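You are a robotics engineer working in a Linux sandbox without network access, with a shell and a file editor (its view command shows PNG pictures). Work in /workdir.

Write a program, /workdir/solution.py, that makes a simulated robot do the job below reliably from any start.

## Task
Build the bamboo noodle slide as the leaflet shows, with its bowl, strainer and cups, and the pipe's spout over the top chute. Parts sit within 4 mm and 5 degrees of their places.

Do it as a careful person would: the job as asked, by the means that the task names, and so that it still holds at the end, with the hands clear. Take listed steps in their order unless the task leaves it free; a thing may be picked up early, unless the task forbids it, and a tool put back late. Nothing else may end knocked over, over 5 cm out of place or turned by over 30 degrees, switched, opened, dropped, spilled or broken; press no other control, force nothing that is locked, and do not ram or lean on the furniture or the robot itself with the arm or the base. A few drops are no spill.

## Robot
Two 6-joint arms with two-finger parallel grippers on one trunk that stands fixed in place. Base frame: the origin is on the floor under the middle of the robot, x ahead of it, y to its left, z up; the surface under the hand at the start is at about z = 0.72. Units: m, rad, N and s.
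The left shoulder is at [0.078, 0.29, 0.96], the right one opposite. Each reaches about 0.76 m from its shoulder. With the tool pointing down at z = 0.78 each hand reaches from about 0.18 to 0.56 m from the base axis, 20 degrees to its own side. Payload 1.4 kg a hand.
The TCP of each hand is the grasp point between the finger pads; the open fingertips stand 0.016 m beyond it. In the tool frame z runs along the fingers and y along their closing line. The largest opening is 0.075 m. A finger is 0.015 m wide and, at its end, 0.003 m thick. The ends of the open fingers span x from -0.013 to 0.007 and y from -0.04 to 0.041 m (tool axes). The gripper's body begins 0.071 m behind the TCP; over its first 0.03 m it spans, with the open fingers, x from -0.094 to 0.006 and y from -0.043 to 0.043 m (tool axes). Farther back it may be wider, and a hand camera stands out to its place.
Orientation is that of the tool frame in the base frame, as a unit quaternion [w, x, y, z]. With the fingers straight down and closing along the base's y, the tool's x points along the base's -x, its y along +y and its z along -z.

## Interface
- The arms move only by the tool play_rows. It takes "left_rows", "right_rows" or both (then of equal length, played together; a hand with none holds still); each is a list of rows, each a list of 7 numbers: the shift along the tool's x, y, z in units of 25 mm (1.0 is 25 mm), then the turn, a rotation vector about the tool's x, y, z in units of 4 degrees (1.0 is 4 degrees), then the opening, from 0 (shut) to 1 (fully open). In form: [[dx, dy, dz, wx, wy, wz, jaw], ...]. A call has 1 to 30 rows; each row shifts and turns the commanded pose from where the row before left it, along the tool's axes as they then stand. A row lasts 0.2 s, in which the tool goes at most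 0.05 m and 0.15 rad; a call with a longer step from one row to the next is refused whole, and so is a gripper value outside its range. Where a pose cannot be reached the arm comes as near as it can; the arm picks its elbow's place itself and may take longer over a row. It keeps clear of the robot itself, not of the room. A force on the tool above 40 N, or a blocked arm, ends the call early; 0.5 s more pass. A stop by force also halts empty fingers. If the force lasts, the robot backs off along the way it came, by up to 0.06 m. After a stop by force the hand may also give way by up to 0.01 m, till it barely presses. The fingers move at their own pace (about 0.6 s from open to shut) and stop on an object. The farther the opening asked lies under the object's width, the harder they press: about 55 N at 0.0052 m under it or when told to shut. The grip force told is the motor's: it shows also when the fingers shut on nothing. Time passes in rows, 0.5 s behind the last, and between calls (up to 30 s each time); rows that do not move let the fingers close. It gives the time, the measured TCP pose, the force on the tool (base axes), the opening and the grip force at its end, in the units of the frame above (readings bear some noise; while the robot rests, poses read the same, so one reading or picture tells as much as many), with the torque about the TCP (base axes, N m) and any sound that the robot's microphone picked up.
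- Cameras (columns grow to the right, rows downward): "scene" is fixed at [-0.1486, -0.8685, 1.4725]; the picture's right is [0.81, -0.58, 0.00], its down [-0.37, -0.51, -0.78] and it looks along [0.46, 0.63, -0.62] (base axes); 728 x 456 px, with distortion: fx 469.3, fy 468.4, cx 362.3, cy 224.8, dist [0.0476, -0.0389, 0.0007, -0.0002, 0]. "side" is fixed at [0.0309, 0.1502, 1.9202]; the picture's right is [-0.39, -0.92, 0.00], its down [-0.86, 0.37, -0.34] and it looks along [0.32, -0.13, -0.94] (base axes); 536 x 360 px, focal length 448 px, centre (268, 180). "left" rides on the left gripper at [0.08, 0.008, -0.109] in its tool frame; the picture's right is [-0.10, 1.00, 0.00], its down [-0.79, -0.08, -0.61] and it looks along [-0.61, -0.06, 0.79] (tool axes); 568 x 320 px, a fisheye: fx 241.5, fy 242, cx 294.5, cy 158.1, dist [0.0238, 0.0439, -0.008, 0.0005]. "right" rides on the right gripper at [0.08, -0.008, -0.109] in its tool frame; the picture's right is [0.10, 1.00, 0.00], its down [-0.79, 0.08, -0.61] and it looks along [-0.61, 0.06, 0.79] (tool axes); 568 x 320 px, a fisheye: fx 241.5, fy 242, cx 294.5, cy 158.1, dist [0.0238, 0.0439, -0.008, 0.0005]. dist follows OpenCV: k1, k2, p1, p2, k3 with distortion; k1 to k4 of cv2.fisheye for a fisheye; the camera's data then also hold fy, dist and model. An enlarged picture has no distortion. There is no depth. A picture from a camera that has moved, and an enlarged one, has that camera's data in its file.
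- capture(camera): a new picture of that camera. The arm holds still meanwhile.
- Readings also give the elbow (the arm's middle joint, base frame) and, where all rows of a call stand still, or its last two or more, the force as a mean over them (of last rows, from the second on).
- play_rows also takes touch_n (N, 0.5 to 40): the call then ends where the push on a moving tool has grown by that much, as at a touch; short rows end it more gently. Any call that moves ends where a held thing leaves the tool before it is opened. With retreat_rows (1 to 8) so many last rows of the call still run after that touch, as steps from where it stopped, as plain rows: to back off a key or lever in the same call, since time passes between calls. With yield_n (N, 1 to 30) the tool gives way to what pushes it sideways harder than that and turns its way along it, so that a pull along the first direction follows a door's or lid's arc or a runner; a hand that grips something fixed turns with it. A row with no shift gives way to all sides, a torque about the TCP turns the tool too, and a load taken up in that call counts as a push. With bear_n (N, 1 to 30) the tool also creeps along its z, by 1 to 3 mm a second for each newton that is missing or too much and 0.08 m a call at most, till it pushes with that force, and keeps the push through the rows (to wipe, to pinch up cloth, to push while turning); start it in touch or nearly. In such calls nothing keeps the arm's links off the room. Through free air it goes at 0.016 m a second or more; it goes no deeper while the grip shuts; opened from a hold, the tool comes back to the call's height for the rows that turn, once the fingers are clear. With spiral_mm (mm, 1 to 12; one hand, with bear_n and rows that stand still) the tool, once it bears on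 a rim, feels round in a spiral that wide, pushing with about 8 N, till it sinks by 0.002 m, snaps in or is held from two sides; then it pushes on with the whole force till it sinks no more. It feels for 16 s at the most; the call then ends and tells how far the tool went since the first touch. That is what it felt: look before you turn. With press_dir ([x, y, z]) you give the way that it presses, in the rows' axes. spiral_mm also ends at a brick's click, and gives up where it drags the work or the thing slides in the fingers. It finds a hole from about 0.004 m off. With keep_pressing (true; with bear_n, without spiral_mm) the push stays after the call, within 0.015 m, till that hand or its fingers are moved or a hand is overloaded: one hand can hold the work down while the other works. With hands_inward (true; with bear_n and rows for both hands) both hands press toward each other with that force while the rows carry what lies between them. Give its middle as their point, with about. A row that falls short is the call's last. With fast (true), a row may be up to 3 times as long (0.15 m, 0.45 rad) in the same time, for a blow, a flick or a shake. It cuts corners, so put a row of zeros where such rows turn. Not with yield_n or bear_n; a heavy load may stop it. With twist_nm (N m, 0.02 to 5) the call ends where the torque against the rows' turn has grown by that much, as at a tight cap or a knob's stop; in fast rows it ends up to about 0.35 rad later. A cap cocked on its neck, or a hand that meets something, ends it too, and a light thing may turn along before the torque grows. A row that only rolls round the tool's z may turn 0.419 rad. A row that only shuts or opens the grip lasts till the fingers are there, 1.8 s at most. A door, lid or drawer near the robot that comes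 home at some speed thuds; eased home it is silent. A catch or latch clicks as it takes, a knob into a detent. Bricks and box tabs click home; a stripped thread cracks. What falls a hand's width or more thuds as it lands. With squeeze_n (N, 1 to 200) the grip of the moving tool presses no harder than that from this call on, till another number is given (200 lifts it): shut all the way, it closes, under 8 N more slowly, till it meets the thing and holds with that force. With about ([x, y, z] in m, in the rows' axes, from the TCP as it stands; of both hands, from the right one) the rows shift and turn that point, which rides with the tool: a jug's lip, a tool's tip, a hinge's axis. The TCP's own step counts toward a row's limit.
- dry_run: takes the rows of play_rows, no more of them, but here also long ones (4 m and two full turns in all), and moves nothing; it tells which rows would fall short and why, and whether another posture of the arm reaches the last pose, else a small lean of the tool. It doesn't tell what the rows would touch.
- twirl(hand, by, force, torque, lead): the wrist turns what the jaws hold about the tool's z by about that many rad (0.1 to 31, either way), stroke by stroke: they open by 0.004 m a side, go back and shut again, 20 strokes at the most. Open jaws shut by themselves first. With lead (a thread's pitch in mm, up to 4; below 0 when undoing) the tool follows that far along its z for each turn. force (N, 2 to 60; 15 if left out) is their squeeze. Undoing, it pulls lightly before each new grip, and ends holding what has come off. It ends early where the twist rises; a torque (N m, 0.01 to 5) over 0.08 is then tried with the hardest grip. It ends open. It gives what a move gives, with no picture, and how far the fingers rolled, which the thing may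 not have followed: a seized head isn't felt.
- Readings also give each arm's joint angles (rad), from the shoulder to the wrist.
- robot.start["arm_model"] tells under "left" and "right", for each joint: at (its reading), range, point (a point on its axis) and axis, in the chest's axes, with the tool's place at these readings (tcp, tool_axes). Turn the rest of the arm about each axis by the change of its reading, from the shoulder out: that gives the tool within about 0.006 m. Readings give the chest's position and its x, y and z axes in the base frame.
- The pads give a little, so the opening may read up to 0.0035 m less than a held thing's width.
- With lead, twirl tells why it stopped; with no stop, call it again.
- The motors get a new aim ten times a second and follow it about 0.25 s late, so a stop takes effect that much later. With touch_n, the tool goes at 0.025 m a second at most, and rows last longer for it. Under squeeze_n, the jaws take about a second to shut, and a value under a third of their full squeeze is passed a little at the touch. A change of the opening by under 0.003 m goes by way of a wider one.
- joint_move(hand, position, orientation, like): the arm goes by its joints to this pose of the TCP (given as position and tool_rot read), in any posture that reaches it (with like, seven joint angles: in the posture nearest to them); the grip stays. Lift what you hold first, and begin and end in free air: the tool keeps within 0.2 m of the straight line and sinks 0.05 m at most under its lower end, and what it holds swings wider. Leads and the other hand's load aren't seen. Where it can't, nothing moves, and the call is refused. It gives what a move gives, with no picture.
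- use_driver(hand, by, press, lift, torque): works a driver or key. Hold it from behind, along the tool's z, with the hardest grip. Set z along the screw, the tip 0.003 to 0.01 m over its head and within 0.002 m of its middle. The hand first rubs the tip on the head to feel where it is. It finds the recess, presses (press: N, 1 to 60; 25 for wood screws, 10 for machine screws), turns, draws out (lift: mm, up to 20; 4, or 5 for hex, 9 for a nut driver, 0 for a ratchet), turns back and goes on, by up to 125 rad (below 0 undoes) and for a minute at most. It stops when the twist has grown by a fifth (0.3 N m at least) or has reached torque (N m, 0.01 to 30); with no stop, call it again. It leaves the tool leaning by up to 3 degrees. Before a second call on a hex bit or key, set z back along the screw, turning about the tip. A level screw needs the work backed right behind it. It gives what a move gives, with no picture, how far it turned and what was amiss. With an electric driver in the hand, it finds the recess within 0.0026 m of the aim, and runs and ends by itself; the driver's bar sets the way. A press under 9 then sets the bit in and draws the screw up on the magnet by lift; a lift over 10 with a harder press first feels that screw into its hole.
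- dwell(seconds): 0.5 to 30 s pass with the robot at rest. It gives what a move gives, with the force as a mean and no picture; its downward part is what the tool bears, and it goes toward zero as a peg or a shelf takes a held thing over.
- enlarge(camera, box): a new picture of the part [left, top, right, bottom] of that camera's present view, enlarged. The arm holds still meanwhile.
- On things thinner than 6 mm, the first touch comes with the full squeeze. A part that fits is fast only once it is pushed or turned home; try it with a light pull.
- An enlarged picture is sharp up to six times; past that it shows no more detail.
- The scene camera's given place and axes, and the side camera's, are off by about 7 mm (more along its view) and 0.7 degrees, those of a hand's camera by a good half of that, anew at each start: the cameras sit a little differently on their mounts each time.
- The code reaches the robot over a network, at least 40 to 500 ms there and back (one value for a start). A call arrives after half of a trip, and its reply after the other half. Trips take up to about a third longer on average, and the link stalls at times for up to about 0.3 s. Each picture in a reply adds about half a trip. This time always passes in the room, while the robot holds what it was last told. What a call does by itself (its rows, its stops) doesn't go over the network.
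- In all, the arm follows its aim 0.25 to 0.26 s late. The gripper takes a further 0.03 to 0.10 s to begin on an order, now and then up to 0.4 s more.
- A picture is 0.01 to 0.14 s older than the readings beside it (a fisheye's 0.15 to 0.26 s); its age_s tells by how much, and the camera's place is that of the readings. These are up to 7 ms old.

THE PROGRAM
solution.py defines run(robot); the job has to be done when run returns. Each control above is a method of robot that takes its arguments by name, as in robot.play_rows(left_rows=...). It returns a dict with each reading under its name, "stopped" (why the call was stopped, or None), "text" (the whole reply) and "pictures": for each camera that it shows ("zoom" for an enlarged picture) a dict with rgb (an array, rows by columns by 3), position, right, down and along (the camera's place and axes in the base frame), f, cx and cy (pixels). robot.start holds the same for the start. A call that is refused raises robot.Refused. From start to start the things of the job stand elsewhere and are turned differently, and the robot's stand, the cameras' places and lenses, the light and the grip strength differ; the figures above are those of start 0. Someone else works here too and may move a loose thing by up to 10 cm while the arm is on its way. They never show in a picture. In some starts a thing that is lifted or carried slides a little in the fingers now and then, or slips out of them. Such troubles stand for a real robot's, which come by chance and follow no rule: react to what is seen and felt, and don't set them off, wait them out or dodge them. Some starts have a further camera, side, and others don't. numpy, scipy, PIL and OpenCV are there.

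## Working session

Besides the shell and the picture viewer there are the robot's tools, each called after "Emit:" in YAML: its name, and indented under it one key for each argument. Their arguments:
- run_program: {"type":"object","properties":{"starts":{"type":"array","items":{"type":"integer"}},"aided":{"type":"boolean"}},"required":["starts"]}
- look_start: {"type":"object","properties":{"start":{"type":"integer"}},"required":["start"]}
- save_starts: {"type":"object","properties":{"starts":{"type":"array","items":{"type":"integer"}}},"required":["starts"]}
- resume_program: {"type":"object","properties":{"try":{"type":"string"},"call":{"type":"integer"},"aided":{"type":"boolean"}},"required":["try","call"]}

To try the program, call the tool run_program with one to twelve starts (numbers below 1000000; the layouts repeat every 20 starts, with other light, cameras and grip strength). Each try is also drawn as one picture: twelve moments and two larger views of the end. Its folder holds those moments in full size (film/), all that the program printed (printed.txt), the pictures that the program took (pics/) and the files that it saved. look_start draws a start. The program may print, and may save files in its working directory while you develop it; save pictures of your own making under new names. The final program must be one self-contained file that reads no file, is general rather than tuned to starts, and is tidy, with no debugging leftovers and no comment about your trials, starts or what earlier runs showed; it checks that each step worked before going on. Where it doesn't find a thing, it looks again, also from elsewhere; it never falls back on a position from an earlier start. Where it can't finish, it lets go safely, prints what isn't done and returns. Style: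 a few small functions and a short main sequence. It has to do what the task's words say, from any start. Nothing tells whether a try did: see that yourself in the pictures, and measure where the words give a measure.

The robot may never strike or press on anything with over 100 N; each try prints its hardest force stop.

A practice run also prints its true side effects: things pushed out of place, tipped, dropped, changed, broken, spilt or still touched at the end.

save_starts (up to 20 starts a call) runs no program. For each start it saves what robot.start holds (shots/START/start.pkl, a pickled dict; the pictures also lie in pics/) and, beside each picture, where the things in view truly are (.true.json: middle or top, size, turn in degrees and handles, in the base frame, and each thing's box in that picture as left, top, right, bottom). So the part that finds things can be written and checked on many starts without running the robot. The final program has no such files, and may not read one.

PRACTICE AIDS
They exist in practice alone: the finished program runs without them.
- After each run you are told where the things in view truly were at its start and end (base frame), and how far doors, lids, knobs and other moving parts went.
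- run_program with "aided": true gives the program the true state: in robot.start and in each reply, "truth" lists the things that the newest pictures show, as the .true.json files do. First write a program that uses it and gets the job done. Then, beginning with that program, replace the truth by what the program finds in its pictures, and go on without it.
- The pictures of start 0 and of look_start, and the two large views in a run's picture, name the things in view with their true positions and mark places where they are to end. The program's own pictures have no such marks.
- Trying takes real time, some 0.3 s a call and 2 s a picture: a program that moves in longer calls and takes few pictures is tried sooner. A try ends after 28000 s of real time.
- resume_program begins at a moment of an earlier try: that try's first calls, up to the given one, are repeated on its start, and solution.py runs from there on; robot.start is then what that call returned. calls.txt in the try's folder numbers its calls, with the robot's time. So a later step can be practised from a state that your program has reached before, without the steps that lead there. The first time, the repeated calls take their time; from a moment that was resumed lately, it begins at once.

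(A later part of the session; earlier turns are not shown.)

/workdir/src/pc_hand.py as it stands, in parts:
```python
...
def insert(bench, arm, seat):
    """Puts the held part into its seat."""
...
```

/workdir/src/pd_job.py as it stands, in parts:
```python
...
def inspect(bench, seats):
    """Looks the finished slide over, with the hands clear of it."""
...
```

```bash
cd /workdir; cat src/pc_hand.py src/pd_job.py; cat dev/t17.py dev/rec.py dev/build.sh dev/sum.sh
```

```text
# ---------------------------------------------------------------- picking and placing

# How far a part sinks into its seat from where it may first touch it, and how far aside it may then be.
DEPTHS = {"cup": 0.005, "bowl": 0.005, "strainer": 0.008, "chute": 0.0115, **dict.fromkeys(LENGTHS, 0.016)}
AIMS = {"cup": 0.0014, "bowl": 0.0012, "strainer": 0.002, "chute": 0.002, **dict.fromkeys(LENGTHS, 0.002)}
# How much farther the hand is sent, to press it home; the strainer is let go just above the bowl's rim.
PRESSES = {"cup": 0.002, "bowl": 0.002, "strainer": -0.002, "chute": 0.003, **dict.fromkeys(LENGTHS, 0.003)}
IN_HAND = {kind: np.r_[np.full(3, 0.002), np.radians([5, 4, 8] if kind in ("bowl", "strainer") else [2, 4, 3])] for kind in WIDTHS}
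NUDGE = spread_of(1, 0, 0, 0.25)
EMPTY = 0.0015


def misfit(thing, goal):
    """A thing's shift and turn from a goal; a round thing's turn about its own axis does not count."""
    off = inv(goal) @ thing.pose
    return unframe(off @ turn(2, -yaw_of(off)) if thing.kind in ROUND else off)


def aside(thing, goal):
    """How far a thing's feet are beside their places."""
    feet = np.outer(CHUTE_FEET if thing.kind == "chute" else [0], X) / 1000
    return norm((apply(thing.pose, feet) - apply(goal, feet))[:, :2], axis=1).max()


def sits(thing, goal, high=0.003):
    """Whether a thing is in its place, and all the way down."""
    off, points = misfit(thing, goal), thing.mesh.cloud(0.01)
    return aside(thing, goal) < 0.004 and norm(off[3:]) < np.radians(3.5) and (apply(frame(off), points) - points)[:, 2].max() < high


def look_closer(bench, things, but=None):
    """Learns from the two cameras that show the last of some things best, enlarged on it. Gives each thing's best share."""
    points = np.concatenate([apply(things[-1].pose @ shift(dx, dy, dz), things[-1].mesh.cloud(0.02))
                             for dx, dy, dz in itertools.product((-0.04, 0.04), (-0.04, 0.04), (-0.04, 0.01))])
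    shown = {name: len(bench.sketch(bench.view(name), things[-1:]).edges(0)[0]) for name in bench.cameras if name != but}
    best = collections.defaultdict(float)
    for name in sorted((name for name in shown if shown[name] > 12), key=lambda name: (name in SIDE, -shown[name]))[:2]:
        for thing, share in bench.learn(name, bench.picture(name, points), things).items():
            best[thing] = max(share, best[thing])
    return best


def look(bench, arm, things, sure=lambda: True, view=None):
    """Learns from the hand's camera, and from others unless that makes sure. Gives whether the first and the last thing show."""
    shares = collections.defaultdict(float, bench.learn(arm.hand, view or bench.picture(arm.hand), things))
    ends = things[0], things[-1]
    closer = shares if min(shares[thing] for thing in ends) > FOUND and sure() else look_closer(bench, things, arm.hand)
    if things[-1].kind == "pipe":
        find_spout(bench, things[-1])
    return min(max(shares[thing], closer[thing]) for thing in ends) > FOUND


def sight(bench, arm, thing):
    """Finds a part that is to be taken in the hand's camera, where it was or close by."""
    view = bench.picture(arm.hand)
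    for spread in np.zeros(6), spread_of(10, 0, 0, 5):
        thing.loosen(spread)
        if bench.learn(arm.hand, view, [thing]).get(thing, 0) > FOUND:
            return thing.kind == "pipe" and find_spout(bench, thing)
    thing.lost = True
    raise Setback(f"the {thing.kind} is not where it was")


def find_in_hand(bench, arm, landmarks=()):
    """Finds how the part sits between the fingers, where it may have slid."""
    thing, view = arm.held, bench.picture(arm.hand)
    spread, held, tries = IN_HAND[thing.kind], inv(arm.pose) @ thing.pose, []
    for slide in [np.zeros(6), *bench.dice.normal(0, spread * [2, 1, 2, 1, 2.5, 1], (40, 6))]:
        thing.put(arm.pose @ frame(slide) @ held, spread, arm)
        share = np.nan_to_num(bench.fit(arm.hand, bench.sketch(view, [thing]), 0, thing)[0])
        tries.append((share - 0.015 * norm(slide / spread), slide))
        if max(score for score, _ in tries) > max(0.66 - 0.02 * len(tries), 0.45):
            break
    thing.put(arm.pose @ frame(max(tries, key=lambda one: one[0])[1]) @ held, spread, arm)
    note("in hand", thing, len(tries), tries[0][0], max(t[0] for t in tries))
    if not look(bench, arm, [*landmarks, thing], view=view):
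        raise Setback(f"the {thing.kind} or the base does not show where it should be")
    note("slid", unframe(inv(arm.pose) @ thing.pose @ inv(held)))


def pick(bench, arm, thing, grasp):
    arm.reset(arm.command)
    arm.opening = OPENINGS[thing.kind]
    travel(bench, arm, arm.solve(thing.pose @ grasp @ shift(z=-BACK_OFF)))
    for tries in range(4):
        sight(bench, arm, thing)
        near = thing.pose @ grasp @ shift(z=-0.028)
        if tries == 3 or (tries and norm((inv(near) @ arm.pose)[:2, 3]) < 0.003):
            break
        arm.run_up(near, -near[:3, 2])
    arm.glide(thing.pose @ grasp)
    note("at grasp", unframe(inv(thing.pose @ grasp) @ arm.pose))
    arm.grip(0)
    if not 0.75 * WIDTHS[thing.kind] - 0.002 < arm.gap < WIDTHS[thing.kind] + 0.007:
        thing.lost = True
        raise Setback(f"the {thing.kind} was not caught")
    arm.held, arm.origin = thing, thing.pose
    thing.put(thing.pose, IN_HAND[thing.kind], arm)
    note("gap", arm.gap)
    arm.glide(shift(z=LIFT) @ arm.pose, 0.005)
    find_in_hand(bench, arm)


def tool_for(arm, goal, height):
    """The tool's frame that has the held part this high over a goal."""
    return shift(z=height) @ goal @ inv(arm.held.pose) @ arm.pose


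def carry(bench, arm, goals):
    """Takes the held part over the easiest of some goals, and gives that one. A round part's frame is turned to match it."""
    thing, grasp = arm.held, inv(arm.held.pose) @ arm.pose
    costs, tools = rate(Room(bench), arm, thing.kind, shift(z=0.006) @ goals, grasp[None])
    if not (costs < 2 * HOPELESS).any():
        raise Setback(f"the {thing.kind} sits badly in the hand")
    goal, tool = goals[costs.argmin()], tools[costs.argmin(), 0]
    thing.offset = thing.offset @ turn(2, -yaw_of(inv(goal) @ tool @ inv(grasp)))
    travel(bench, arm, arm.solve(tool_for(arm, goal, LIFT)))
    return goal


def withdraw(arm, opening):
    arm.grip(opening)
    poses = arm.pose @ shift(z=np.linspace(0, -BACK_OFF, 9))
    arm.glide(poses[np.cumprod(arm.slack(arm.solve(poses[1:])) > -0.02).sum()], 0.008)


def release(arm, goal, carrier=None):
    thing, arm.held = arm.held, None
    thing.put(goal @ turn(2, yaw_of(inv(goal) @ thing.pose)), spread_of(2, 2, 2, 2), carrier)
    withdraw(arm, OPENINGS[thing.kind])


def set_down(bench, arm, goals):
    """Puts the held part on the table, to be taken anew."""
    thing, goal = arm.held, carry(bench, arm, goals)
    with contextlib.suppress(Setback):
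        find_in_hand(bench, arm)
    arm.run_up(tool_for(arm, goal, 0.014), Z)
    look(bench, arm, [thing])
    arm.glide(tool_for(arm, goal, -0.003), 0.003)
    note("set", thing, misfit(thing, goal), arm.force)
    release(arm, goal)
    if not look(bench, arm, [thing]):
        thing.lost = True
        raise Setback(f"the {thing.kind} did not stay where it was put")
    note("released", thing, misfit(thing, goal))


def aim(bench, arm, seat):
    """Holds the part just over its seat, by what the cameras show."""
    thing = arm.held
    for tries in range(6):
        arm.run_up(tool_for(arm, seat.pose, DEPTHS[seat.kind] + (0.008 if tries else 0.011)), Z)
        if not look(bench, arm, [*bench.landmarks(), thing], sure=lambda: tries > 0):
            raise Setback(f"the {seat.kind} or the base does not show where it should be")
        note("ran up", thing, misfit(thing, seat.pose))
        if aside(thing, seat.pose) < AIMS[seat.kind] * (1 + tries / 6) and norm(misfit(thing, seat.pose)[3:]) < np.radians(1.5):
            return


def stir(arm, goal):
    """Works a part that has caught on an edge into its seat: presses it down and leads it round in shrinking circles."""
    angles, radii = np.arange(24) * np.pi / 4, np.linspace(0.0035, 0, 24)
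    arm.follow(arm.reach(shift(radii * np.cos(angles), radii * np.sin(angles)) @ tool_for(arm, goal, -0.01)))


def lower(bench, arm, seat):
    """Sinks the part into its seat. Gives whether it is home."""
    thing, press = arm.held, PRESSES[seat.kind]

    def home():
        return sits(thing, seat.pose, 0.003 + max(-2 * press, 0))

    arm.glide(shift(z=-press - misfit(thing, seat.pose)[2]) @ arm.pose, 0.0025)
    note("lowered", thing, misfit(thing, seat.pose), arm.force)
    if press > 0 and misfit(thing, seat.pose)[2] > 0.002:
        stir(arm, seat.pose)
        arm.glide(tool_for(arm, seat.pose, -press))
        note("stirred", thing, misfit(thing, seat.pose), arm.force)
    thing.loosen(IN_HAND[seat.kind] / 2)
    bench.base.loosen(NUDGE)
    seen = look(bench, arm, [*bench.landmarks(), thing], sure=home)
    note("seen down", thing, misfit(thing, seat.pose))
    return seen and home()


def insert(bench, arm, seat):
    """Puts the held part into its seat."""
    thing = arm.held
    carry(bench, arm, seat.pose[None])
    for _ in range(4):
        bench.base.loosen(NUDGE)
        find_in_hand(bench, arm, bench.landmarks())
        aim(bench, arm, seat)
        if lower(bench, arm, seat):
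            break
        arm.glide(shift(z=DEPTHS[seat.kind] + 0.018 - misfit(thing, seat.pose)[2]) @ arm.pose, 0.004)
    else:
        raise Setback(f"the {seat.kind} does not go into its seat")
    release(arm, seat.pose, bench.base)
    if not look(bench, arm, [*bench.landmarks(), thing], sure=lambda: sits(thing, seat.pose, 0.002)) or not sits(thing, seat.pose):
        raise Setback(f"the {seat.kind} does not sit right")
    note("released", thing, misfit(thing, seat.pose))
    if seat.kind in LENGTHS:
        thing.put(seat.pose @ turn(2, yaw_of(inv(seat.pose) @ thing.pose)), spread_of(0.3, 0.2, 0.2, 1), bench.base)


# ---------------------------------------------------------------- the job

class Seat:
    """Where a part belongs on the base."""

    def __init__(self, bench, kind, name, offset):
        self.bench, self.kind, self.name, self.offset = bench, kind, name, offset

    @property
    def pose(self):
        return self.bench.base.pose @ self.offset

    @property
    def thing(self):
        """The part that is in the seat, or nearly."""
        return next((thing for thing in self.bench.known(self.kind) if norm(misfit(thing, self.pose)[:3]) < 0.03), None)

    @property
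    def filled(self):
        return not self.bench.base.lost and self.thing is not None and sits(self.thing, self.pose)


def leaflet_steps(bench):
    """The seats, in the leaflet's order."""
    deck = DECKS["base"][2]
    seats = [Seat(bench, kind, f"a {kind}", spot(xy, deck)) for kind in ("cup", "bowl") for xy in RINGS[kind]]
    seats.append(Seat(bench, "strainer", "the strainer", seats[-1].offset @ shift(z=STRAINER_SEAT)))
    for colour in "red", "yellow", "blue":
        a, b = np.array(SOCKETS[colour])
        chute = spot((a + b) / 2, deck + LENGTHS[colour]) @ turn(2, np.arctan2(*(b - a)[::-1])) @ spot((-np.mean(CHUTE_FEET), 0))
        seats += [*(Seat(bench, colour, f"a {colour} post", spot(xy, deck)) for xy in (a, b)),
                  Seat(bench, "chute", f"the chute on the {colour} posts", chute)]
    return [*seats, Seat(bench, "pipe", "the pipe", spot(SOCKETS["pipe"][0], deck))]


def fill(bench, seats, seat, variety):
    """Takes a part to a seat, or makes a move that prepares for it."""
    placed = [other.thing for other in seats]
    loose = [thing for thing in bench.known() if thing.kind in WIDTHS and thing not in placed]
    things = [seat.thing] if seat.thing else [thing for thing in loose if thing.kind == seat.kind]
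    move = best_move(bench, things, shift(z=max(-2 * PRESSES[seat.kind], 0)) @ seat.pose, loose, variety)
    if move.cost > HOPELESS:
        raise Setback(f"no hand can bring {seat.name}")
    note("move", move.thing, move.arm.hand, move.cost, unframe(move.grasp), move.goal is None)
    for arm in bench.arms.values():
        if arm is not move.arm:
            park(bench, arm)
    pick(bench, move.arm, move.thing, move.grasp)
    if move.goal is None:
        insert(bench, move.arm, seat)
    else:
        set_down(bench, move.arm, move.goal[None])


def empty_hands(bench):
    """Sets down what a hand still holds, and takes note of what it has lost."""
    for arm in bench.arms.values():
        thing = arm.held
        if thing and arm.opening == 0:
            arm.grip(0)
        if thing and arm.gap > EMPTY:
            arm.glide(shift(z=0.025) @ arm.pose, 0.004)
            spots = free_spots(bench, Room(bench), thing)
            try:
                set_down(bench, arm, spots)
            finally:
                if arm.held:
                    set_down(bench, arm, arm.origin[None])
        elif thing:
            arm.held, thing.lost = None, True
            thing.put(arm.origin, ROUGH)
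        if arm.opening == 0:
            withdraw(arm, min(arm.gap + 0.018, FULL_GAP))


def inspect(bench, seats):
    """Looks the finished slide over, with the hands clear of it."""
    for arm in bench.arms.values():
        park(bench, arm)
    things, points = [seat.thing for seat in seats], cloud_of([seat.thing for seat in seats], 0.03)[1:]
    for thing in things:
        thing.loosen(spread_of(1, 1, 0.7, 0.7))
    views = {name: bench.picture(name, points) for name in bench.cameras}
    for name, view in views.items():
        bench.learn(name, view, [bench.base, *things])
    for arm in bench.arms.values():
        if find_spout(bench, things[-1]):
            break
        spout = apply(things[-1].pose, MESHES["spout"].cloud(0.02))
        travel(bench, arm, viewpoint(bench, arm, spout, np.ones(len(spout)), ABOVE_ALL)[0], ABOVE_ALL)
        find_spout(bench, things[-1])
        park(bench, arm, ABOVE_ALL)
    for seat, thing in zip(seats, things):
        share = evidence(views.values(), thing, [other for other in bench.known() if other is not thing])
        note("final", thing, share, misfit(thing, seat.pose))
        if share < GONE or not seat.filled:
            raise Setback(f"{seat.name} is out of place")


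def build(bench, seats):
    """Takes stock and works on the first seat that is not filled, again and again, till all are or one will not be."""
    moves, setbacks, seat = collections.Counter(), collections.Counter(), None
    while moves[seat] < 16 and setbacks[seat] < 6:
        try:
            empty_hands(bench)
            take_stock(bench)
            seat = next((seat for seat in seats if not seat.filled), None)
            if seat is None:
                return inspect(bench, seats)
            moves[seat] += 1
            fill(bench, seats, seat, 0.5 * setbacks[seat])
        except Setback as reason:
            print("Setback:", reason)
            note("SETBACK", reason)
            setbacks[seat] += 1


def main(robot):
    bench = Bench(robot)
    seats = leaflet_steps(bench)
    with contextlib.suppress(Setback):
        for arm in bench.arms.values():
            arm.travel([arm.joints() - [0, 0.25, 0, 0, 0, 0], PARKED])
    build(bench, seats)
    with contextlib.suppress(Setback):
        empty_hands(bench)
        for arm in bench.arms.values():
            park(bench, arm)
    missing = [seat.name for seat in seats if not seat.filled]
    print("Not in place: " + ", ".join(missing) if missing else "The slide is built.")


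from fake import *
for f in ('m_full.py','rec.py'):
    if os.path.exists(f): exec(compile(open(f).read(),f,'exec'),sys.modules['sv'].__dict__)
import sv
for n in map(int,sys.argv[1:]):
    os.makedirs(f'/tmp/f{n}',exist_ok=True); os.chdir(f'/tmp/f{n}')
    r=Fake(n); t=time.time(); sv.run(r); os.remove('log.pkl'); B=inv(dict(r.parts)['base'])
    print(n,'sim %.0f calls %d pics %d wall %.0f'%(r.time,r.calls,r.pics,time.time()-t),[e for e in r.events if e[0]=='TOUCH'],flush=True)


import pickle, time, traceback
class Recorder:
    def __init__(self, robot): self.robot, self.start, self.Refused, self.log = robot, robot.start, robot.Refused, [('start', {}, robot.start)]
    def __getattr__(self, name):
        def call(**k):
            try: r = getattr(self.robot, name)(**k)
            except self.Refused as e: self.log.append((name, k, str(e))); raise
            self.log.append((name, k, r)); return r
        return call
NOTES, REC = [], []
def _show(a):
    if isinstance(a, Thing): return a.kind
    if isinstance(a, np.ndarray) and a.dtype == complex: return str(a.real.round().astype(int))
    if isinstance(a, np.ndarray) and a.shape == (6,): return '[%.1f %.1f %.1f | %.1f %.1f %.1f]' % (*(a[:3] * 1e3), *np.degrees(a[3:]))
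    if isinstance(a, np.ndarray): return str(a.round(3 if abs(a).max() < 1 else 1))
    return '%.3g' % a if isinstance(a, (float, np.floating)) else str(a)
def note(*a):
    log = REC[0].log if REC else []
    NOTES.append('%d %.0fs ' % (len(log) - 1, next((r['time'] for _, _, r in log[::-1] if isinstance(r, dict) and 'time' in r), 0)) + ' '.join(map(_show, a)))
_learn = Bench.learn
def _traced(self, name, view, things):
    shares = _learn(self, name, view, things)
    note('   see', name, *('%s %.2f' % (getattr(t, 'kind', 'hand'), v) for t, v in shares.items()))
    return shares
Bench.learn = _traced
def run(robot):
    rec = Recorder(robot); REC[:] = [rec]; NOTES.clear()
    import os; open('t0.txt','w').write(os.getcwd())
    try: main(rec)
    except Exception: note(traceback.format_exc()); print(traceback.format_exc()[-400:])
    finally: pickle.dump(rec.log, open('log.pkl', 'wb')); open('notes.txt', 'w').write('\n'.join(NOTES) + '\n')
#!/bin/bash
cd /workdir; export LC_ALL=C; cat src/p?_*.py "$@" > solution.py; python -c "import solution" && wc -l solution.py
#!/bin/bash
for d in /workdir/runs/$1_*; do echo "== $d $(stat -c %y $d/t0.txt | cut -c12-19) $(stat -c %y $d/notes.txt | cut -c12-19)"; grep -E "move|SETBACK|Trace|Error|stirred" $d/notes.txt | awk '{if($3=="move") printf "%s:%s%s%s(%.1f) ", $1,substr($4,1,3),toupper(substr($5,1,1)),($NF=="True"?"":">"),$6; else if($3=="stirred") printf "~%s ", $7; else print "\n   " $0}'; echo; done
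```

```bash
cd /workdir; cat src/p7_bench.py src/p8_route.py src/pb_plan.py
```

```text
# ---------------------------------------------------------------- looking

KIT = ("base", "chute", "chute", "chute", "strainer", "yellow", "yellow", "blue", "blue", "holder", "leaflet",
       "pipe", "bowl", "red", "red", "cup", "cup")
# A thing is found where a view shows that share of its edges; it is gone where the views show less than the second.
FOUND, GONE = 0.35, 0.27


class Bench:
    """The robot, its cameras and the things before it."""

    def __init__(self, robot):
        self.robot, self.belief, self.dice = robot, Belief(), np.random.default_rng(0)
        self.arms = {hand: Arm(robot, self.belief, hand) for hand in SIDE}
        self.things = [Thing(self.belief, kind) for kind in KIT]
        self.base, self.cameras, self.table, self.safe = self.things[0], {}, None, None
        self.fixed = [name for name in robot.start["pictures"] if name not in SIDE]
        for name, picture in robot.start["pictures"].items():
            arm = self.arms.get(name)
            pose = arm.pose @ inv(arm.told) @ camera_frame(picture) if arm else camera_frame(picture)
            self.cameras[name] = Thing(self.belief, name, pose, spread_of(3, 3, 0.4, 0.4) if arm else spread_of(9, 9, 0.6, 0.6), arm)

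    def known(self, kind=None):
        return [thing for thing in self.things if not thing.lost and kind in (None, thing.kind)]

    def landmarks(self):
        """The base and the posts in it."""
        return [self.base, *(thing for thing in self.known() if thing.kind in LENGTHS and thing.carrier is self.base)]

    def view(self, name, picture=None):
        """A camera's picture with the robot as it stands now; without a picture, just its field of view."""
        limbs = [solid for arm in self.arms.values() for solid in (Solid(arm.mesh, arm.pose), *arm.limbs())]
        return View(picture or self.robot.start["pictures"][name], self.cameras[name].pose, limbs)

    def picture(self, name, points=None):
        """A new view, enlarged round some points if these are given."""
        picture = None
        if points is not None:
            field = self.view(name)
            pixels = np.clip(field.project(points), 0, field.size)
            middle, half = (pixels.max(0) + pixels.min(0)) / 2, np.maximum(np.ptp(pixels, axis=0) / 2, field.size / 14)
            box = np.clip([middle - half, middle + half], 0, field.size)
            with contextlib.suppress(self.robot.Refused):
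                picture = self.robot.enlarge(camera=name, box=box.ravel().tolist())["pictures"]["zoom"]
        picture = picture or self.robot.capture(camera=name)["pictures"][name]
        if name in self.arms:
            self.arms[name].seen_from(camera_frame(picture))
        return self.view(name, picture)

    def sketch(self, view, things):
        return Sketch(view, [*things, *(thing for thing in self.known() if thing not in things)])

    def fit(self, name, sketch, index, thing):
        """The share of a thing's edges that a view shows (NaN if out of sight), and what the filter can learn from them."""
        points, normals, steps = sketch.edges(index)
        if len(points) < 25:
            return np.nan, None
        T, J = self.belief.between(self.cameras[name], thing, points.mean(0))
        share, _, H, h = Outline(sketch.view, T, J @ self.belief.P @ J.T, points - points.mean(0), normals, steps).fit()
        return share, (J, H, h)

    def learn(self, name, view, things):
        """Fits things (or a hand) in a view and learns from those found. Gives the share of edges found for each in sight."""
        sketch, shares = self.sketch(view, things), {}
        for index, thing in enumerate(things):
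            share, lesson = self.fit(name, sketch, index, thing)
            if lesson:
                shares[thing] = share
            if share > FOUND:
                self.belief.absorb(*lesson)
        view.pose = self.cameras[name].pose
        return shares


# ---------------------------------------------------------------- keeping clear

PARKED = np.array([0.0, -0.3, 1.65, 1.3, 1.35, -0.5])
ABOVE_ALL = TABLE + 0.26


def balls_of(arm, q, opening, load=None):
    """Centres and radii of balls that fill an arm at these true joint angles, with its load (points in the tool's frame)."""
    frames, base = links(arm.hand, q), arm.base()
    groups = [*LIMB_BALLS, (5, hand_balls(round(opening * 1000)))]
    if load is not None:
        groups.append((5, np.c_[load, np.full(len(load), 0.002)]))
    centres = [apply(base @ frames[link], balls[:, :3]) for link, balls in groups]
    return np.concatenate(centres, -2), np.concatenate([balls[:, 3] for _, balls in groups])


def cloud_of(solids, spacing=0.004):
    return np.concatenate([np.full((1, 3), 9.0), *(apply(solid.pose, solid.mesh.cloud(spacing)) for solid in solids)])


def tree_of(points):
    return cKDTree(points, leafsize=48, balanced_tree=False, compact_nodes=False)


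class Room:
    """All that an arm has to keep clear of, when the other arm is parked."""

    def __init__(self, bench, without=(), floor=TABLE):
        self.bench, self.floor = bench, floor
        self.things = tree_of(cloud_of(thing for thing in bench.known() if thing not in without and not isinstance(thing.carrier, Arm)))
        self.others = {hand: tree_of(balls_of(other, PARKED, FULL_GAP)[0])
                       for hand, other in zip(bench.arms, reversed(bench.arms.values()))}
        self.wall = 0.5 if bench.base.lost else bench.base.pose[1, 3] + 0.64

    def free(self, points):
        """The distance to the nearest thing, to the robot's slab and to the wall, up to 8 cm."""
        slab = norm(np.maximum(np.maximum(SLAB[0] - points, points - SLAB[1]), 0), axis=-1) - 0.006
        near = self.things.query(points, distance_upper_bound=0.08)[0]
        return np.minimum(np.minimum(near, 0.08), np.minimum(slab, self.wall - points[..., 1]))

    def gaps(self, arm, centres, radii):
        """The room round each ball of an arm: to anything, and to the floor that it is to stay over."""
        other = self.others[arm.hand].query(centres, distance_upper_bound=0.15)[0] - 0.06
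        floor = np.where(norm(centres - arm.shoulder[:3, 3], axis=-1) > 0.25, self.floor, TABLE)
        return np.minimum(np.minimum(self.free(centres), other), centres[..., 2] - TABLE) - radii, centres[..., 2] - floor - radii

    def clearance(self, arm, q, opening, load=None):
        return np.stack(self.gaps(arm, *balls_of(arm, q, opening, load)), -1).min(-2)

    def comfort(self, arm, q, opening):
        """The least share that any part of the arm has of the room it should have: the more, the farther from the fingertips."""
        centres, radii = balls_of(arm, q, opening)
        tool = (arm.base() @ forward(arm.hand, q))[..., None, :3, 3]
        return (self.gaps(arm, centres, radii)[0] / np.minimum(0.004 + 0.12 * norm(centres - tool, axis=-1), 0.03)).min(-1)


def retreats(arm, q):
    """Joint angles clear of a place: none, or with the shoulder raised, the tool lifted, or the tool lifted and drawn back."""
    tool, ways = forward(arm.hand, q), [q]
    for height in 0.06, 0.15, 0.27:
        lifted = shift(z=height) @ tool
        ways += [q - 2 * height * np.eye(6)[1], *inverse(arm.hand, np.array([lifted, lifted @ shift(z=-0.07)]))]
    return [way for way in ways if np.isfinite(way).all()]


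def detours(bench, arm, start, goal):
    """Ways from one set of joint angles to another: straight, over the top, then by chance."""
    pairs = np.array(list(itertools.product(retreats(arm, start), retreats(arm, goal))))
    for pair in pairs[np.argsort(norm(pairs - [start, goal], axis=2).sum(1))]:
        yield [*pair, goal]
    for count in range(150):
        a, b = bench.dice.choice(pairs)
        yield [a, (a + b) / 2 + bench.dice.normal(0, 0.1 + count / 400, 6), b, goal]


def travel(bench, arm, goal, floor=TABLE):
    """Takes an arm to some true joint angles by a way that keeps it and its load clear of everything."""
    room, start, opening = Room(bench, floor=floor), arm.joints(), max(arm.gap, arm.opening)
    load = apply(inv(arm.pose) @ arm.held.pose, arm.held.mesh.cloud(0.012)) if arm.held else None
    ends = room.clearance(arm, np.array([start, goal]), opening, load)
    least, best = min(0.04, *arm.slack(np.array([start, goal]))) - 0.001, (-np.inf, None)
    for corners in detours(bench, arm, start, goal):
        if arm.slack(np.array(corners)).min() < least:
            continue
        path = np.concatenate([np.linspace(a, b, 12) for a, b in zip([start, *corners], corners)])
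        lengths = row_lengths(arm.hand, path)
        marks = np.linspace([0], [lengths.sum()], int(lengths.sum() / 0.3) + 2)
        need = np.minimum(np.minimum(ends[0] - 0.004 + 0.006 * marks, ends[1] - 0.004 + 0.006 * marks[::-1]), 0.03)
        best = max(best, ((room.clearance(arm, along(path, lengths, marks[:, 0]), opening, load) - need).min(), corners),
                   key=lambda option: option[0])
        if best[0] >= 0:
            break
    if best[0] < -0.008:
        raise Setback(f"the {arm.hand} arm has no free way")
    arm.travel(best[1], 0.6 if arm.held else 0.8)


def park(bench, arm, floor=TABLE):
    if np.abs(arm.joints() - PARKED).max() > 0.15:
        travel(bench, arm, PARKED, floor)


# ---------------------------------------------------------------- choosing a hand and a grasp

WIDTHS = {"cup": 0.052, "bowl": 0.005, "strainer": 0.010, "chute": 0.046, **dict.fromkeys(LENGTHS, 0.024)}
OPENINGS = {kind: max(width + 0.015, 0.024) for kind, width in WIDTHS.items()}
# Ranges of where along a part it is pinched and how deep between the pads (mm), and of the tool's tilt and roll (degrees).
PINCHES = {"cup": [(47, 47), (-3, -3), (-60, 30), (0, 0)], "bowl": [(35, 35), (3, 3), (-60, 30), (-8, -8)],
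           "strainer": [(30, 30), (8, 10.5), (-60, 30), (-4, -4)], "chute": [(-100, 60), (1, 1), (-60, 30), (-45, 45)],
           **{kind: [(max(top - 110, 32), top - 7), (2, 12), (-90, 45), (0, 0)] for kind, top in LENGTHS.items()}}
WALLS = {"bowl": 45.3, "strainer": 44.8}
BACK_OFF, LIFT = 0.065, 0.04
SPINS = turn(2, np.arange(24) * np.pi / 12)
# Costs of moves.
EASY, FAIR, HARD, HOPELESS = 2.2, 6, 10, 25
Move = collections.namedtuple("Move", "cost arm thing grasp goal")


def cheapest(moves):
    return min(moves, key=lambda move: move.cost, default=Move(np.inf, None, None, None, None))


def lies(pose):
    return pose[..., 2, 2] < 0.7


@functools.cache
def surface_of(kind):
    return tree_of(MESHES[kind].cloud(0.002))


def pinches(kind, shares, lying):
    """Tool frames in a part's frame, each from five numbers between 0 and 1, and how awkward each is."""
    low, high = np.transpose([(12, LENGTHS[kind] - 7), (6, 14), (-110, 110), (0, 0)] if lying and kind in LENGTHS else PINCHES[kind])
    place, depth, tilt, roll = (low + shares[:, :4] * (high - low)).T
    yaw = np.pi * (np.round(shares[:, 4]) if kind in ("chute", *WALLS) else 2 * shares[:, 4])
    point, costs = shift(0, WALLS.get(kind, 0) / 1000, place / 1000) @ turn(0, np.radians(roll)), (tilt / 110) ** 2 + np.maximum(depth - 4, 0) / 12
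    if kind == "chute":
        # From the side, the fingers have to reach past the far rim, and to meet that first.
        point = CHUTE_AXIS @ shift(place / 1000) @ turn(0, np.radians(roll)) @ shift(0, -roll * np.abs(roll) / 460e3, -np.abs(roll) / 4.4e3)
        costs += (roll / 24) ** 2 + ((place + 20) / 70) ** 2
    frames = point @ turn(2, yaw) @ turn(0, np.pi) @ turn(1, np.radians(tilt)) @ shift(0.002 - depth / 5000, 0, -depth / 1000)
    balls = np.concatenate([hand_balls(round(OPENINGS[kind] * 1000)), *(balls for link, balls in LIMB_BALLS if link == 5)])
    gaps = surface_of(kind).query(apply(frames, balls[:, :3]), distance_upper_bound=0.045)[0] - balls[:, 3]
    clear = (gaps > 0.003 + 0.04 * norm(balls[:, :3], axis=1)).all(1)
    if kind == "pipe":
        shut = hand_balls(round(WIDTHS[kind] * 1000))
        clear &= (surface_of("spout").query(apply(frames, shut[:, :3]), distance_upper_bound=0.045)[0] > shut[:, 3] + 0.006).all(1)
    return frames, np.where(clear, costs, np.inf)


def rate(room, arm, kind, poses, grasps):
    """For each pose of a part and each grasp: the cost of coming in, holding and lifting, and the tool's frame."""
    tools = poses[:, None, None] @ (SPINS if kind in ROUND else SPINS[:1])[:, None] @ grasps
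    q = arm.solve(np.array([tools @ shift(z=-BACK_OFF), tools @ shift(z=-0.4 * BACK_OFF), tools, shift(z=LIFT) @ tools]))
    slack, costs = arm.slack(q).min(0), np.full(tools.shape[:3], np.inf)
    q = q[:, slack > 0.01]
    comfort = np.concatenate([room.comfort(arm, q[:3], OPENINGS[kind]), room.comfort(arm, q[2:], WIDTHS[kind])]).min(0)
    costs[slack > 0.01] = np.maximum(comfort, 0.25) ** -2 + 60 * np.maximum(0.25 - comfort, 0)
    costs += (0.12 / np.clip(slack, 0.01, 0.4)) ** 2
    return costs.min(1), np.take_along_axis(tools, costs.argmin(1)[:, None, :, None, None], 1)[:, 0]


def good_grasps(bench, room, arm, kind, poses, many):
    """Unlike grasps that suit a part at all these poses, and their costs: drawn by chance, then bettered step by step."""
    def judged(shares):
        frames, costs = pinches(kind, shares, lies(poses).all())
        clear = np.isfinite(costs)
        rated, tools = rate(room, arm, kind, poses, frames[clear])
        frames[clear], costs[clear] = inv(poses[0]) @ tools[0], costs[clear] + rated.sum(0)
        return frames, costs

    count = 48 if many else 12
    drawn = 4 * count if kind in ROUND else 1500
    shares = np.clip(bench.dice.uniform(-0.1, 1.1, (drawn, 5)), 0, 1)
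    frames, costs = judged(shares)
    keep = np.argsort(costs * bench.dice.uniform(1, count / 8, drawn))[:count]
    for size in 0.12, 0.08, 0.05, 0.03:
        if EASY < costs[keep].min() < np.inf:
            steps = bench.dice.normal(0, size, (drawn // 6 // count + 3, count, 5))
            shares = np.clip([shares[keep], *(shares[keep] + steps)], 0, 1).reshape(-1, 5)
            frames, costs = judged(shares)
            keep = costs.reshape(-1, count).argmin(0) * count + np.arange(count)
    keep = keep[costs[keep] <= max(costs[keep].min(), HOPELESS)]
    return frames[keep], costs[keep]


def free_spots(bench, room, thing):
    """Poses on open parts of the table: upright, and lying too for a thing that lies."""
    spots = []
    for way in resting_ways(thing.kind)[:None if lies(thing.pose) else 1]:
        places = bench.dice.uniform(bench.safe.min_bound, bench.safe.max_bound, (3000, 2))
        poses = shift(*places.T, TABLE) @ turn(2, bench.dice.uniform(0, 2 * np.pi, 3000)) @ way
        points = apply(poses, thing.mesh.cloud(0.025))
        inside = (bench.safe.find_simplex(points[..., :2]) >= 0) | (points[..., 2] > TABLE + 0.02)
        poses, points = poses[inside.all(1)], points[inside.all(1)]
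        spots += list(poses[room.free(points).min(1) > 0.035][:40 if thing.kind in ROUND else 400])
    return np.reshape(spots, (-1, 4, 4))


def legs(bench, room, thing, pose, spots):
    """For each spot, the easiest move of a thing between a pose and that spot."""
    moves = []
    for arm in bench.arms.values():
        grasps, costs = good_grasps(bench, room, arm, thing.kind, pose[None], lies(thing.pose) or thing.kind not in ROUND)
        totals = rate(room, arm, thing.kind, spots, grasps)[0] + costs
        moves.append([Move(total.min(), arm, thing, grasps[total.argmin()], spot) for total, spot in zip(totals, spots)])
    return [cheapest(pair) for pair in zip(*moves)]


def direct_move(bench, thing, goal, variety):
    room, moves = Room(bench, [thing]), []
    for arm in bench.arms.values():
        grasps, costs = good_grasps(bench, room, arm, thing.kind, np.array([thing.pose, goal]), lies(thing.pose))
        moves += [Move(cost + bench.dice.uniform(0, variety), arm, thing, grasp, None) for grasp, cost in zip(grasps, costs)]
    return cheapest(moves)


def staging_move(bench, thing, goal):
    """The easiest move of a thing to a spot from which it can go on to its goal, or else to one that both hands reach well.

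    Its cost is that of the moves that follow too."""
    room, moves = Room(bench, [thing]), []
    spots = free_spots(bench, room, thing)
    for first, second in zip(*(legs(bench, room, thing, pose, spots) for pose in (thing.pose, goal))):
        before, after = (norm(pose[:2, 3] - (0.3, 0)) for pose in (thing.pose, first.goal))
        moves.append(first._replace(cost=first.cost + 2 + min(second.cost, FAIR + 20 * after if after < before - 0.1 else np.inf)))
    return cheapest(moves)


def taking_cost(bench, thing, without=()):
    room = Room(bench, [thing, *without])
    return min(good_grasps(bench, room, arm, thing.kind, thing.pose[None], True)[1].min() for arm in bench.arms.values())


def clearing_move(bench, thing, loose):
    """A move that takes a loose neighbour out of the way, if such make a thing hard to take."""
    def distance(pose):
        return norm(pose[..., :2, 3] - thing.pose[:2, 3], axis=-1)

    near = [other for other in loose if 0 < distance(other.pose) < 0.15]
    if taking_cost(bench, thing) < max(FAIR, taking_cost(bench, thing, near) + 2):
        return None
    for other in sorted(near, key=lambda other: min(taking_cost(bench, thing, [other]), HOPELESS) + 20 * distance(other.pose)):
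        room = Room(bench, [other])
        spots = free_spots(bench, room, other)
        move = cheapest(legs(bench, room, other, other.pose, spots[distance(spots) > 0.17]))
        if move.cost < FAIR:
            return move


def best_move(bench, things, goal, loose, variety):
    """The next move towards getting one of some things to a goal: straight there, to a spot, or of a thing that is in the way."""
    move = cheapest(direct_move(bench, thing, goal, variety) for thing in things)
    if move.cost > FAIR + variety:
        move = cheapest([move, *(staging_move(bench, thing, goal) for thing in things)])
    if move.cost > HARD + variety:
        move = next(filter(None, (clearing_move(bench, thing, loose) for thing in things)), move)
    return move
```

```bash
cd /workdir; python - <<'E'
import sys; sys.path.insert(0,'dev')
from ed import *
import inspect; print(inspect.getsource(sub))
E
cat src/p9_find.py src/pa_survey.py
```

```text
def sub(f,a,b):
    p='/workdir/src/'+f; s=open(p).read(); assert s.count(a)==1,(f,a,s.count(a)); open(p,'w').write(s.replace(a,b))

# ---------------------------------------------------------------- finding things

TABLE_SPAN = (0.15, -0.82), (0.84, 0.68)
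UPRIGHT = np.eye(4)
ROUGH = spread_of(4, 1, 0.4, 3)


def resting_ways(kind):
    """The ways a thing may rest on a level surface, the usual one first."""
    lying = [shift(-LENGTHS[kind] / 2000, 0, 0.012) @ turn(1, np.pi / 2)] if kind in LENGTHS else []
    if kind == "pipe":
        lying = [lying[0] @ turn(2, side * np.radians(83)) for side in (1, -1)]
    return [UPRIGHT, *lying]


@functools.cache
def template(kind, way, bearing, elevation):
    """Points on and beside a thing's edges, and their tones against the table's, from one direction."""
    solid = Solid(MESHES[kind], resting_ways(kind)[way])
    middle = apply(solid.pose, solid.mesh.centre).mean(0)
    pose = shift(*middle) @ turn(2, bearing) @ turn(1, -np.pi / 2 - elevation) @ shift(z=-0.7)
    half = int(norm(apply(solid.pose, solid.mesh.centre) - middle, axis=1).max() / 0.0012) + 16
    view = View({"rgb": np.zeros((2 * half, 2 * half, 3)), "f": 560, "cx": half, "cy": half}, pose)
    sketch, dice = Sketch(view, [solid]), np.random.default_rng(0)
    points = apply(solid.pose, dice.choice(sketch.edges(0)[0], 160)) + dice.normal(0, 0.004, (160, 2)) @ pose[:3, :2].T
    return points, sample(tones(blurred(sketch.colour[sketch.faces], 2)), view.project(points)) - tones(GREY)


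def table_grid(step, span=TABLE_SPAN):
    (x0, y0), (x1, y1) = span
    cells = np.mgrid[x0:x1:step, y0:y1:step].reshape(2, -1).T
    return np.c_[cells, np.full(len(cells), TABLE)]


class Scan:
    """A view made ready for searching: its tones against the table's, where neither the robot nor a known thing is."""

    def __init__(self, view, known=(), on_decks=False):
        self.view, sketch = view, Sketch(view, known)
        hidden = (sketch.faces >= 0) & ~(sketch.flat[sketch.faces] & on_decks)
        hidden = cv2.dilate(hidden.astype(np.uint8), np.ones((3, 3)))
        cells = table_grid(0.02, ((0.28, -0.6), (0.7, 0.5)))
        pixels = view.project(cells)
        shown = view.shows(pixels) & (sample(hidden, pixels) == 0)
        shown = shown if shown.sum() > 10 else np.ones(len(cells), bool)
        distance = np.percentile(norm(cells[shown] - view.pose[:3, 3], axis=1), 25)
        image = tones(blurred(view.picture["rgb"], max(0.6, 0.002 * view.focal[0] / distance)))
        table = sample(image, pixels[shown])
        image -= np.median(table[table[:, 2] >= np.median(table[:, 2])], 0)
        usable = view.shows(np.stack(np.indices(hidden.shape)[::-1], -1)) & (hidden == 0)
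        self.image = np.dstack([image, usable]).astype(np.float32)

    def match(self, kind, way, poses, count):
        """How much of the thing would show at each pose, and how alike the picture is there (at most 1)."""
        eye = apply(inv(poses), self.view.pose[None, :3, 3])[:, 0]
        bins = np.round([np.arctan2(eye[:, 1], eye[:, 0]) * 8 / np.pi % 16, np.arcsin(unit(eye)[:, 2]) * 12 / np.pi])
        if kind in ROUND and way == 0:
            poses, bins[0] = poses @ turn(2, np.arctan2(eye[:, 1], eye[:, 0])), 0
        keys, frames = (bins[0] % 16 * 8 + np.clip(bins[1], 1, 6)).astype(int), inv(self.view.pose) @ poses
        near = self.view.shows(self.view.pixels(frames[:, :3, 3]), -20)
        shown, alike = np.zeros((2, len(poses)))
        for key in np.unique(keys[near]):
            points, expected = (a[:count] for a in template(kind, way, key // 8 * np.pi / 8, key % 8 * np.pi / 12))
            batch = np.flatnonzero(near & (keys == key))
            for k in np.array_split(batch, len(batch) // 20000 + 1):
                found = sample(self.image, self.view.pixels(apply(frames[k], points).astype(np.float32)))
                weight, a, b = found[..., 3:], expected + 0 * found[..., :3], found[..., :3]
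                for tone in a, b:
                    tone -= (tone * weight).sum(1, keepdims=True) / (weight.sum(1, keepdims=True) + 1e-6) * [0.4, 0.4, 0.9]
                shown[k] = weight.mean((1, 2))
                alike[k] = 2 * (weight * a * b).sum((1, 2)) / ((weight * (a * a + b * b)).sum((1, 2)) + 1e-6)
        return shown ** 3, alike


def resemblance(scans, kind, way, poses, count=160):
    shown, alike = np.stack([scan.match(kind, way, poses, count) for scan in scans], 1)
    return (shown * alike).sum(0) / (shown.sum(0) + 0.3)


def grounded(bench, poses):
    """Sets frames down on the table, or on the base or the holder where one is under them."""
    poses = poses.copy()
    poses[:, 2, 3] = TABLE
    for thing in bench.known():
        if thing.kind in DECKS:
            length, width, height = np.divide(DECKS[thing.kind], 1000)
            on = (np.abs(apply(inv(thing.pose), poses[:, :3, 3])[:, :2]) < (length / 2, width / 2)).all(1)
            poses[on, 2, 3] += height
    return poses


def table_top(scans):
    """The area in which the views show mostly the table's plain tone, and a margin for what things hide of it."""
    cells = table_grid(0.02)
    found = np.array([sample(scan.image, scan.view.project(cells)) for scan in scans])
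    seen, plain = found[..., 3].sum(0), (found[..., 3] * (norm(found[..., :2], axis=-1) < 0.13)).sum(0)
    area = ((seen > 0.9) & (plain > 0.7 * seen)).reshape(len(np.unique(cells[:, 0])), -1)
    return Delaunay(cells[binary_dilation(binary_opening(area, np.ones((3, 3))), iterations=5).ravel(), :2])


def candidates(bench, scans, kind, way=0, span=TABLE_SPAN):
    """The likeliest places of a thing that rests in this way, as (resemblance, pose)."""
    slim = way == 0 and kind in (*ROUND, "pipe")
    step = 0.006 if slim else 0.014 if kind in ("base", "leaflet") else 0.009
    cells = table_grid(step, span)
    poses = grounded(bench, shift(*(cells[bench.table.find_simplex(cells[:, :2]) >= 0] if bench.table else cells).T))
    if slim and kind in LENGTHS and not bench.known("holder"):
        poses = np.r_[poses, shift(z=DECKS["holder"][2] / 1000) @ poses]
    if kind == "leaflet":
        behind = (np.abs(poses[:, :2, 3] - bench.base.pose[:2, 3] - (0.25, 0)) < (0.11, 0.3)).all(1)
        poses = (poses[behind, None] @ turn(2, np.radians(np.arange(-115, -64, 5)))).reshape(-1, 4, 4)
    elif not slim:
        middles = poses[:, :3, 3] + [0, 0, 0.04 if kind == "chute" else 0.012]
        found = np.array([sample(scan.image, scan.view.project(middles)) for scan in scans])
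        coloured = (found[..., 3] * (norm(found[..., :2], axis=-1) > 0.1)).sum(0) > 0.55 * found[..., 3].sum(0)
        poses = (poses[coloured, None] @ turn(2, np.arange(40) * np.pi / 20)).reshape(-1, 4, 4)
    for count, keep in (max(16, 600000 // (len(poses) + 5000)), len(poses) // 25 + 200), (120, 300):
        poses = poses[np.argsort(-resemblance(scans, kind, way, poses, count))[:keep]]
    results = []
    while len(poses) and len(results) < 5:
        results.append(polished(bench, scans, kind, way, poses[0], step))
        turned = 0 if slim else norm(poses[:, :3, 0] - poses[0, :3, 0], axis=1)
        poses = poses[norm(poses[:, :3, 3] - poses[0, :3, 3], axis=1) + 0.02 * turned > 0.03]
    return sorted(results, key=lambda result: -result[0])


def polished(bench, scans, kind, way, pose, step):
    """The best resemblance and pose near a rough one."""
    for size in 0.6, 0.6, 0.35, 0.2:
        poses = pose @ frame(np.r_[[np.zeros(6)], bench.dice.normal(0, size, (60, 6)) * [step, step, 0, 0, 0, 0.12]])
        scores = resemblance(scans, kind, way, poses)
        pose = poses[scores.argmax()]
    return scores.max(), pose @ resting_ways(kind)[way]


def evidence(views, solid, others):
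    """The share of a solid's edges that the views show where it is thought to be; NaN if it is in none of them."""
    found, seen, spread = 0, 0, np.diag(spread_of(3, 3, 1, 3) ** 2)
    for view in views:
        if view.shows(view.project(apply(solid.pose, solid.mesh.cloud(0.03)))).any():
            points, normals, steps = Sketch(view, [solid, *others]).edges(0)
            if len(points) >= 14:
                T = inv(view.pose) @ solid.pose @ shift(*points.mean(0))
                found += len(points) * Outline(view, T, spread, points - points.mean(0), normals, steps).fit()[0]
                seen += len(points)
    return found / seen if seen else np.nan


def with_spout_found(bench, views, pose):
    """The pipe's frame, turned to where its spout shows best."""
    poses = pose @ turn(2, np.arange(30) * np.pi / 15)
    views = [*views, *(bench.picture(name, apply(poses, MESHES["spout"].centre).reshape(-1, 3)) for name in bench.fixed)]
    return poses[np.nan_to_num([evidence(views, Solid(MESHES["spout"], pose), bench.known()) for pose in poses]).argmax()]


def spout_turn(bench, view, pipe, degrees):
    """How far a view shows the spout turned from where it is thought to be, give or take so much; and the weight of that."""
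    points, normals, steps = bench.sketch(view, [pipe]).edges(0, 2000)
    top, spread, out = shift(z=0.22), np.diag(spread_of(0.7, 0.7, 0.2, degrees) ** 2), norm(points[:, :2], axis=1) > 0.014
    if out.sum() < 20:
        return 0, 0
    share, change, H, _ = Outline(view, inv(view.pose) @ pipe.pose @ top, spread, points[out] - top[:3, 3], normals[out], steps[out]).fit()
    return change[5], (share > FOUND) * share * (1 / inv(inv(spread) + H)[5, 5] - 1 / spread[5, 5])


def find_spout(bench, pipe):
    """Measures the pipe's turn, which only its spout tells, in the cameras that show that. Gives whether they did."""
    box, views = apply(pipe.pose, list(itertools.product((-0.04, 0.08), (-0.05, 0.05), (0.16, 0.25)))), []
    for name in bench.cameras:
        if (norm(bench.sketch(bench.view(name), [pipe]).edges(0)[0][:, :2], axis=1) > 0.014).sum() > 3:
            views.append(bench.picture(name, box))
            bench.learn(name, views[-1], [pipe])
    for degrees in 10, 4, 3:
        turns, weights = np.transpose([(0, 1), *(spout_turn(bench, view, pipe, degrees) for view in views)])
        pipe.offset = pipe.offset @ turn(2, np.average(turns, weights=weights))
    return weights.sum() > np.radians(1.5) ** -2


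def seek(bench, views, thing):
    """Looks for a lost thing: first standing on the table, then lying, then on the base or the holder."""
    least = (0.2, 0.2) if thing.kind == "leaflet" else (0.33, FOUND)
    for on_decks in False, True:
        scans = [Scan(view, bench.known(), on_decks) for view in views]
        for way in range(len(resting_ways(thing.kind))):
            for score, pose in candidates(bench, scans, thing.kind, way):
                if score > least[0] and evidence(views, Solid(thing.mesh, pose), bench.known()) > least[1]:
                    thing.put(with_spout_found(bench, views, pose) if (thing.kind, way) == ("pipe", 0) else pose, ROUGH)
                    thing.lost = False
                    return


# ---------------------------------------------------------------- taking stock

def viewpoint(bench, arm, points, worth, floor, taken=()):
    """Joint angles from which the hand's camera shows the most of some points, unlike those already taken."""
    q = bench.dice.uniform((-0.9, -0.5, 0.7, -0.1, 0.9, -1.9), (1.3, 1.1, 2.2, 0.9, 2.25, 1.9), (2500, 6))
    q[:, 3] = np.pi - q[:, 1:4].sum(1)
    q = q[arm.slack(q) > 0.08]
    field = bench.view(arm.hand)
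    field.blockers = [Solid(arm.mesh, arm.pose), arm.limbs()[-1]]
    sketch, cameras = Sketch(field, []), arm.base() @ forward(arm.hand, q) @ inv(arm.pose) @ field.pose
    seen = apply(inv(cameras), points)
    pixels = field.pixels(seen)
    shown = (field.shows(pixels, 20) & (sketch.face_at(pixels) < 0)) * np.minimum(0.3 / norm(seen, axis=-1), 1)
    score = shown @ worth / worth.sum()
    for other in taken:
        score *= np.minimum(norm((q - other) * [1.5, 1.5, 1.5, 1, 1, 0.5], axis=1), 1.2)
    order = np.argsort(-score)[:400]
    order = order[Room(bench, floor=floor).clearance(arm, q[order], arm.gap).min(1) > 0.03]
    if not len(order):
        raise Setback(f"the {arm.hand} arm has no free place to look from")
    return q[order[0]], shown[order[0]]


def find_base(bench, name, view):
    """Looks for the base in one camera's view."""
    for _, pose in candidates(bench, [Scan(view)], "base", span=((0.25, -0.45), (0.78, 0.35))):
        bench.base.put(pose, spread_of(25, 0, 0, 4))
        if bench.learn(name, view, [bench.base]).get(bench.base, 0) > FOUND:
            bench.base.lost = False
            return


def glance(bench):
    """A view from each camera, fitted to the base, which is sought first if it is not where it was."""
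    views = {name: bench.picture(name) for name in (*bench.fixed, *bench.arms)}
    for hand, arm in bench.arms.items():
        bench.learn(hand, views[hand], [arm])
    bench.base.lost = bench.base.lost or evidence(views.values(), bench.base, bench.known()[1:]) < GONE
    for name, view in views.items():
        if bench.base.lost:
            find_base(bench, name, view)
    for name, view in views.items():
        bench.learn(name, view, bench.known("base"))
    return list(views.values())


def survey(bench):
    """Shows the table to each hand's camera from a few places, which also tells the arms' errors."""
    views, cells = [], table_grid(0.05, ((0.2, -0.7), (0.72, 0.56)))
    points = np.r_[cells, cloud_of(bench.known("base"), 0.06)]
    worth = np.r_[np.ones(len(cells)), np.full(len(points) - len(cells), 0.8)]
    for hand, arm in bench.arms.items():
        taken = [PARKED]
        for _ in range(4):
            q, shown = viewpoint(bench, arm, points, worth, ABOVE_ALL, taken)
            travel(bench, arm, q, ABOVE_ALL)
            views.append(bench.picture(hand))
            if bench.base.lost:
                find_base(bench, hand, views[-1])
            else:
                bench.learn(hand, views[-1], [bench.base])
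            taken.append(q)
            worth[:len(cells)] *= 1 - 0.9 * shown[:len(cells)]
        park(bench, arm, ABOVE_ALL)
    return views


def take_stock(bench):
    """Makes sure of where everything is. What is missing is sought from here, then with the arms parked, then from all round."""
    for effort in range(2 if bench.table is None else 0, 4):
        for arm in bench.arms.values() if effort else ():
            park(bench, arm, ABOVE_ALL)
        views = glance(bench)
        if effort > 1:
            views += survey(bench)
        if bench.base.lost:
            continue
        bench.table = bench.table or table_top([Scan(view) for view in views])
        for thing in bench.things:
            if thing.kind in (*WIDTHS, "holder") and (thing.carrier or not thing.lost):
                share = evidence(views, thing, [other for other in bench.known() if other is not thing])
                thing.lost = thing.lost if np.isnan(share) else share < (FOUND if thing.lost else GONE)
                if thing.lost or share < 0.4: note("stock", effort, thing, share)
        for thing in bench.things:
            if thing.lost:
                seek(bench, views, thing)
                note("sought", effort, thing, thing.lost or thing.pose[:3, 3])
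        points = cloud_of(bench.known(), 0.015)
        bench.safe = bench.safe or Delaunay(points[points[:, 2] < TABLE + 0.008, :2])
        if not any(thing.lost for thing in bench.things if thing.kind in WIDTHS or effort == 2):
            return
    if bench.base.lost:
        raise Setback("the base is not in sight")
```

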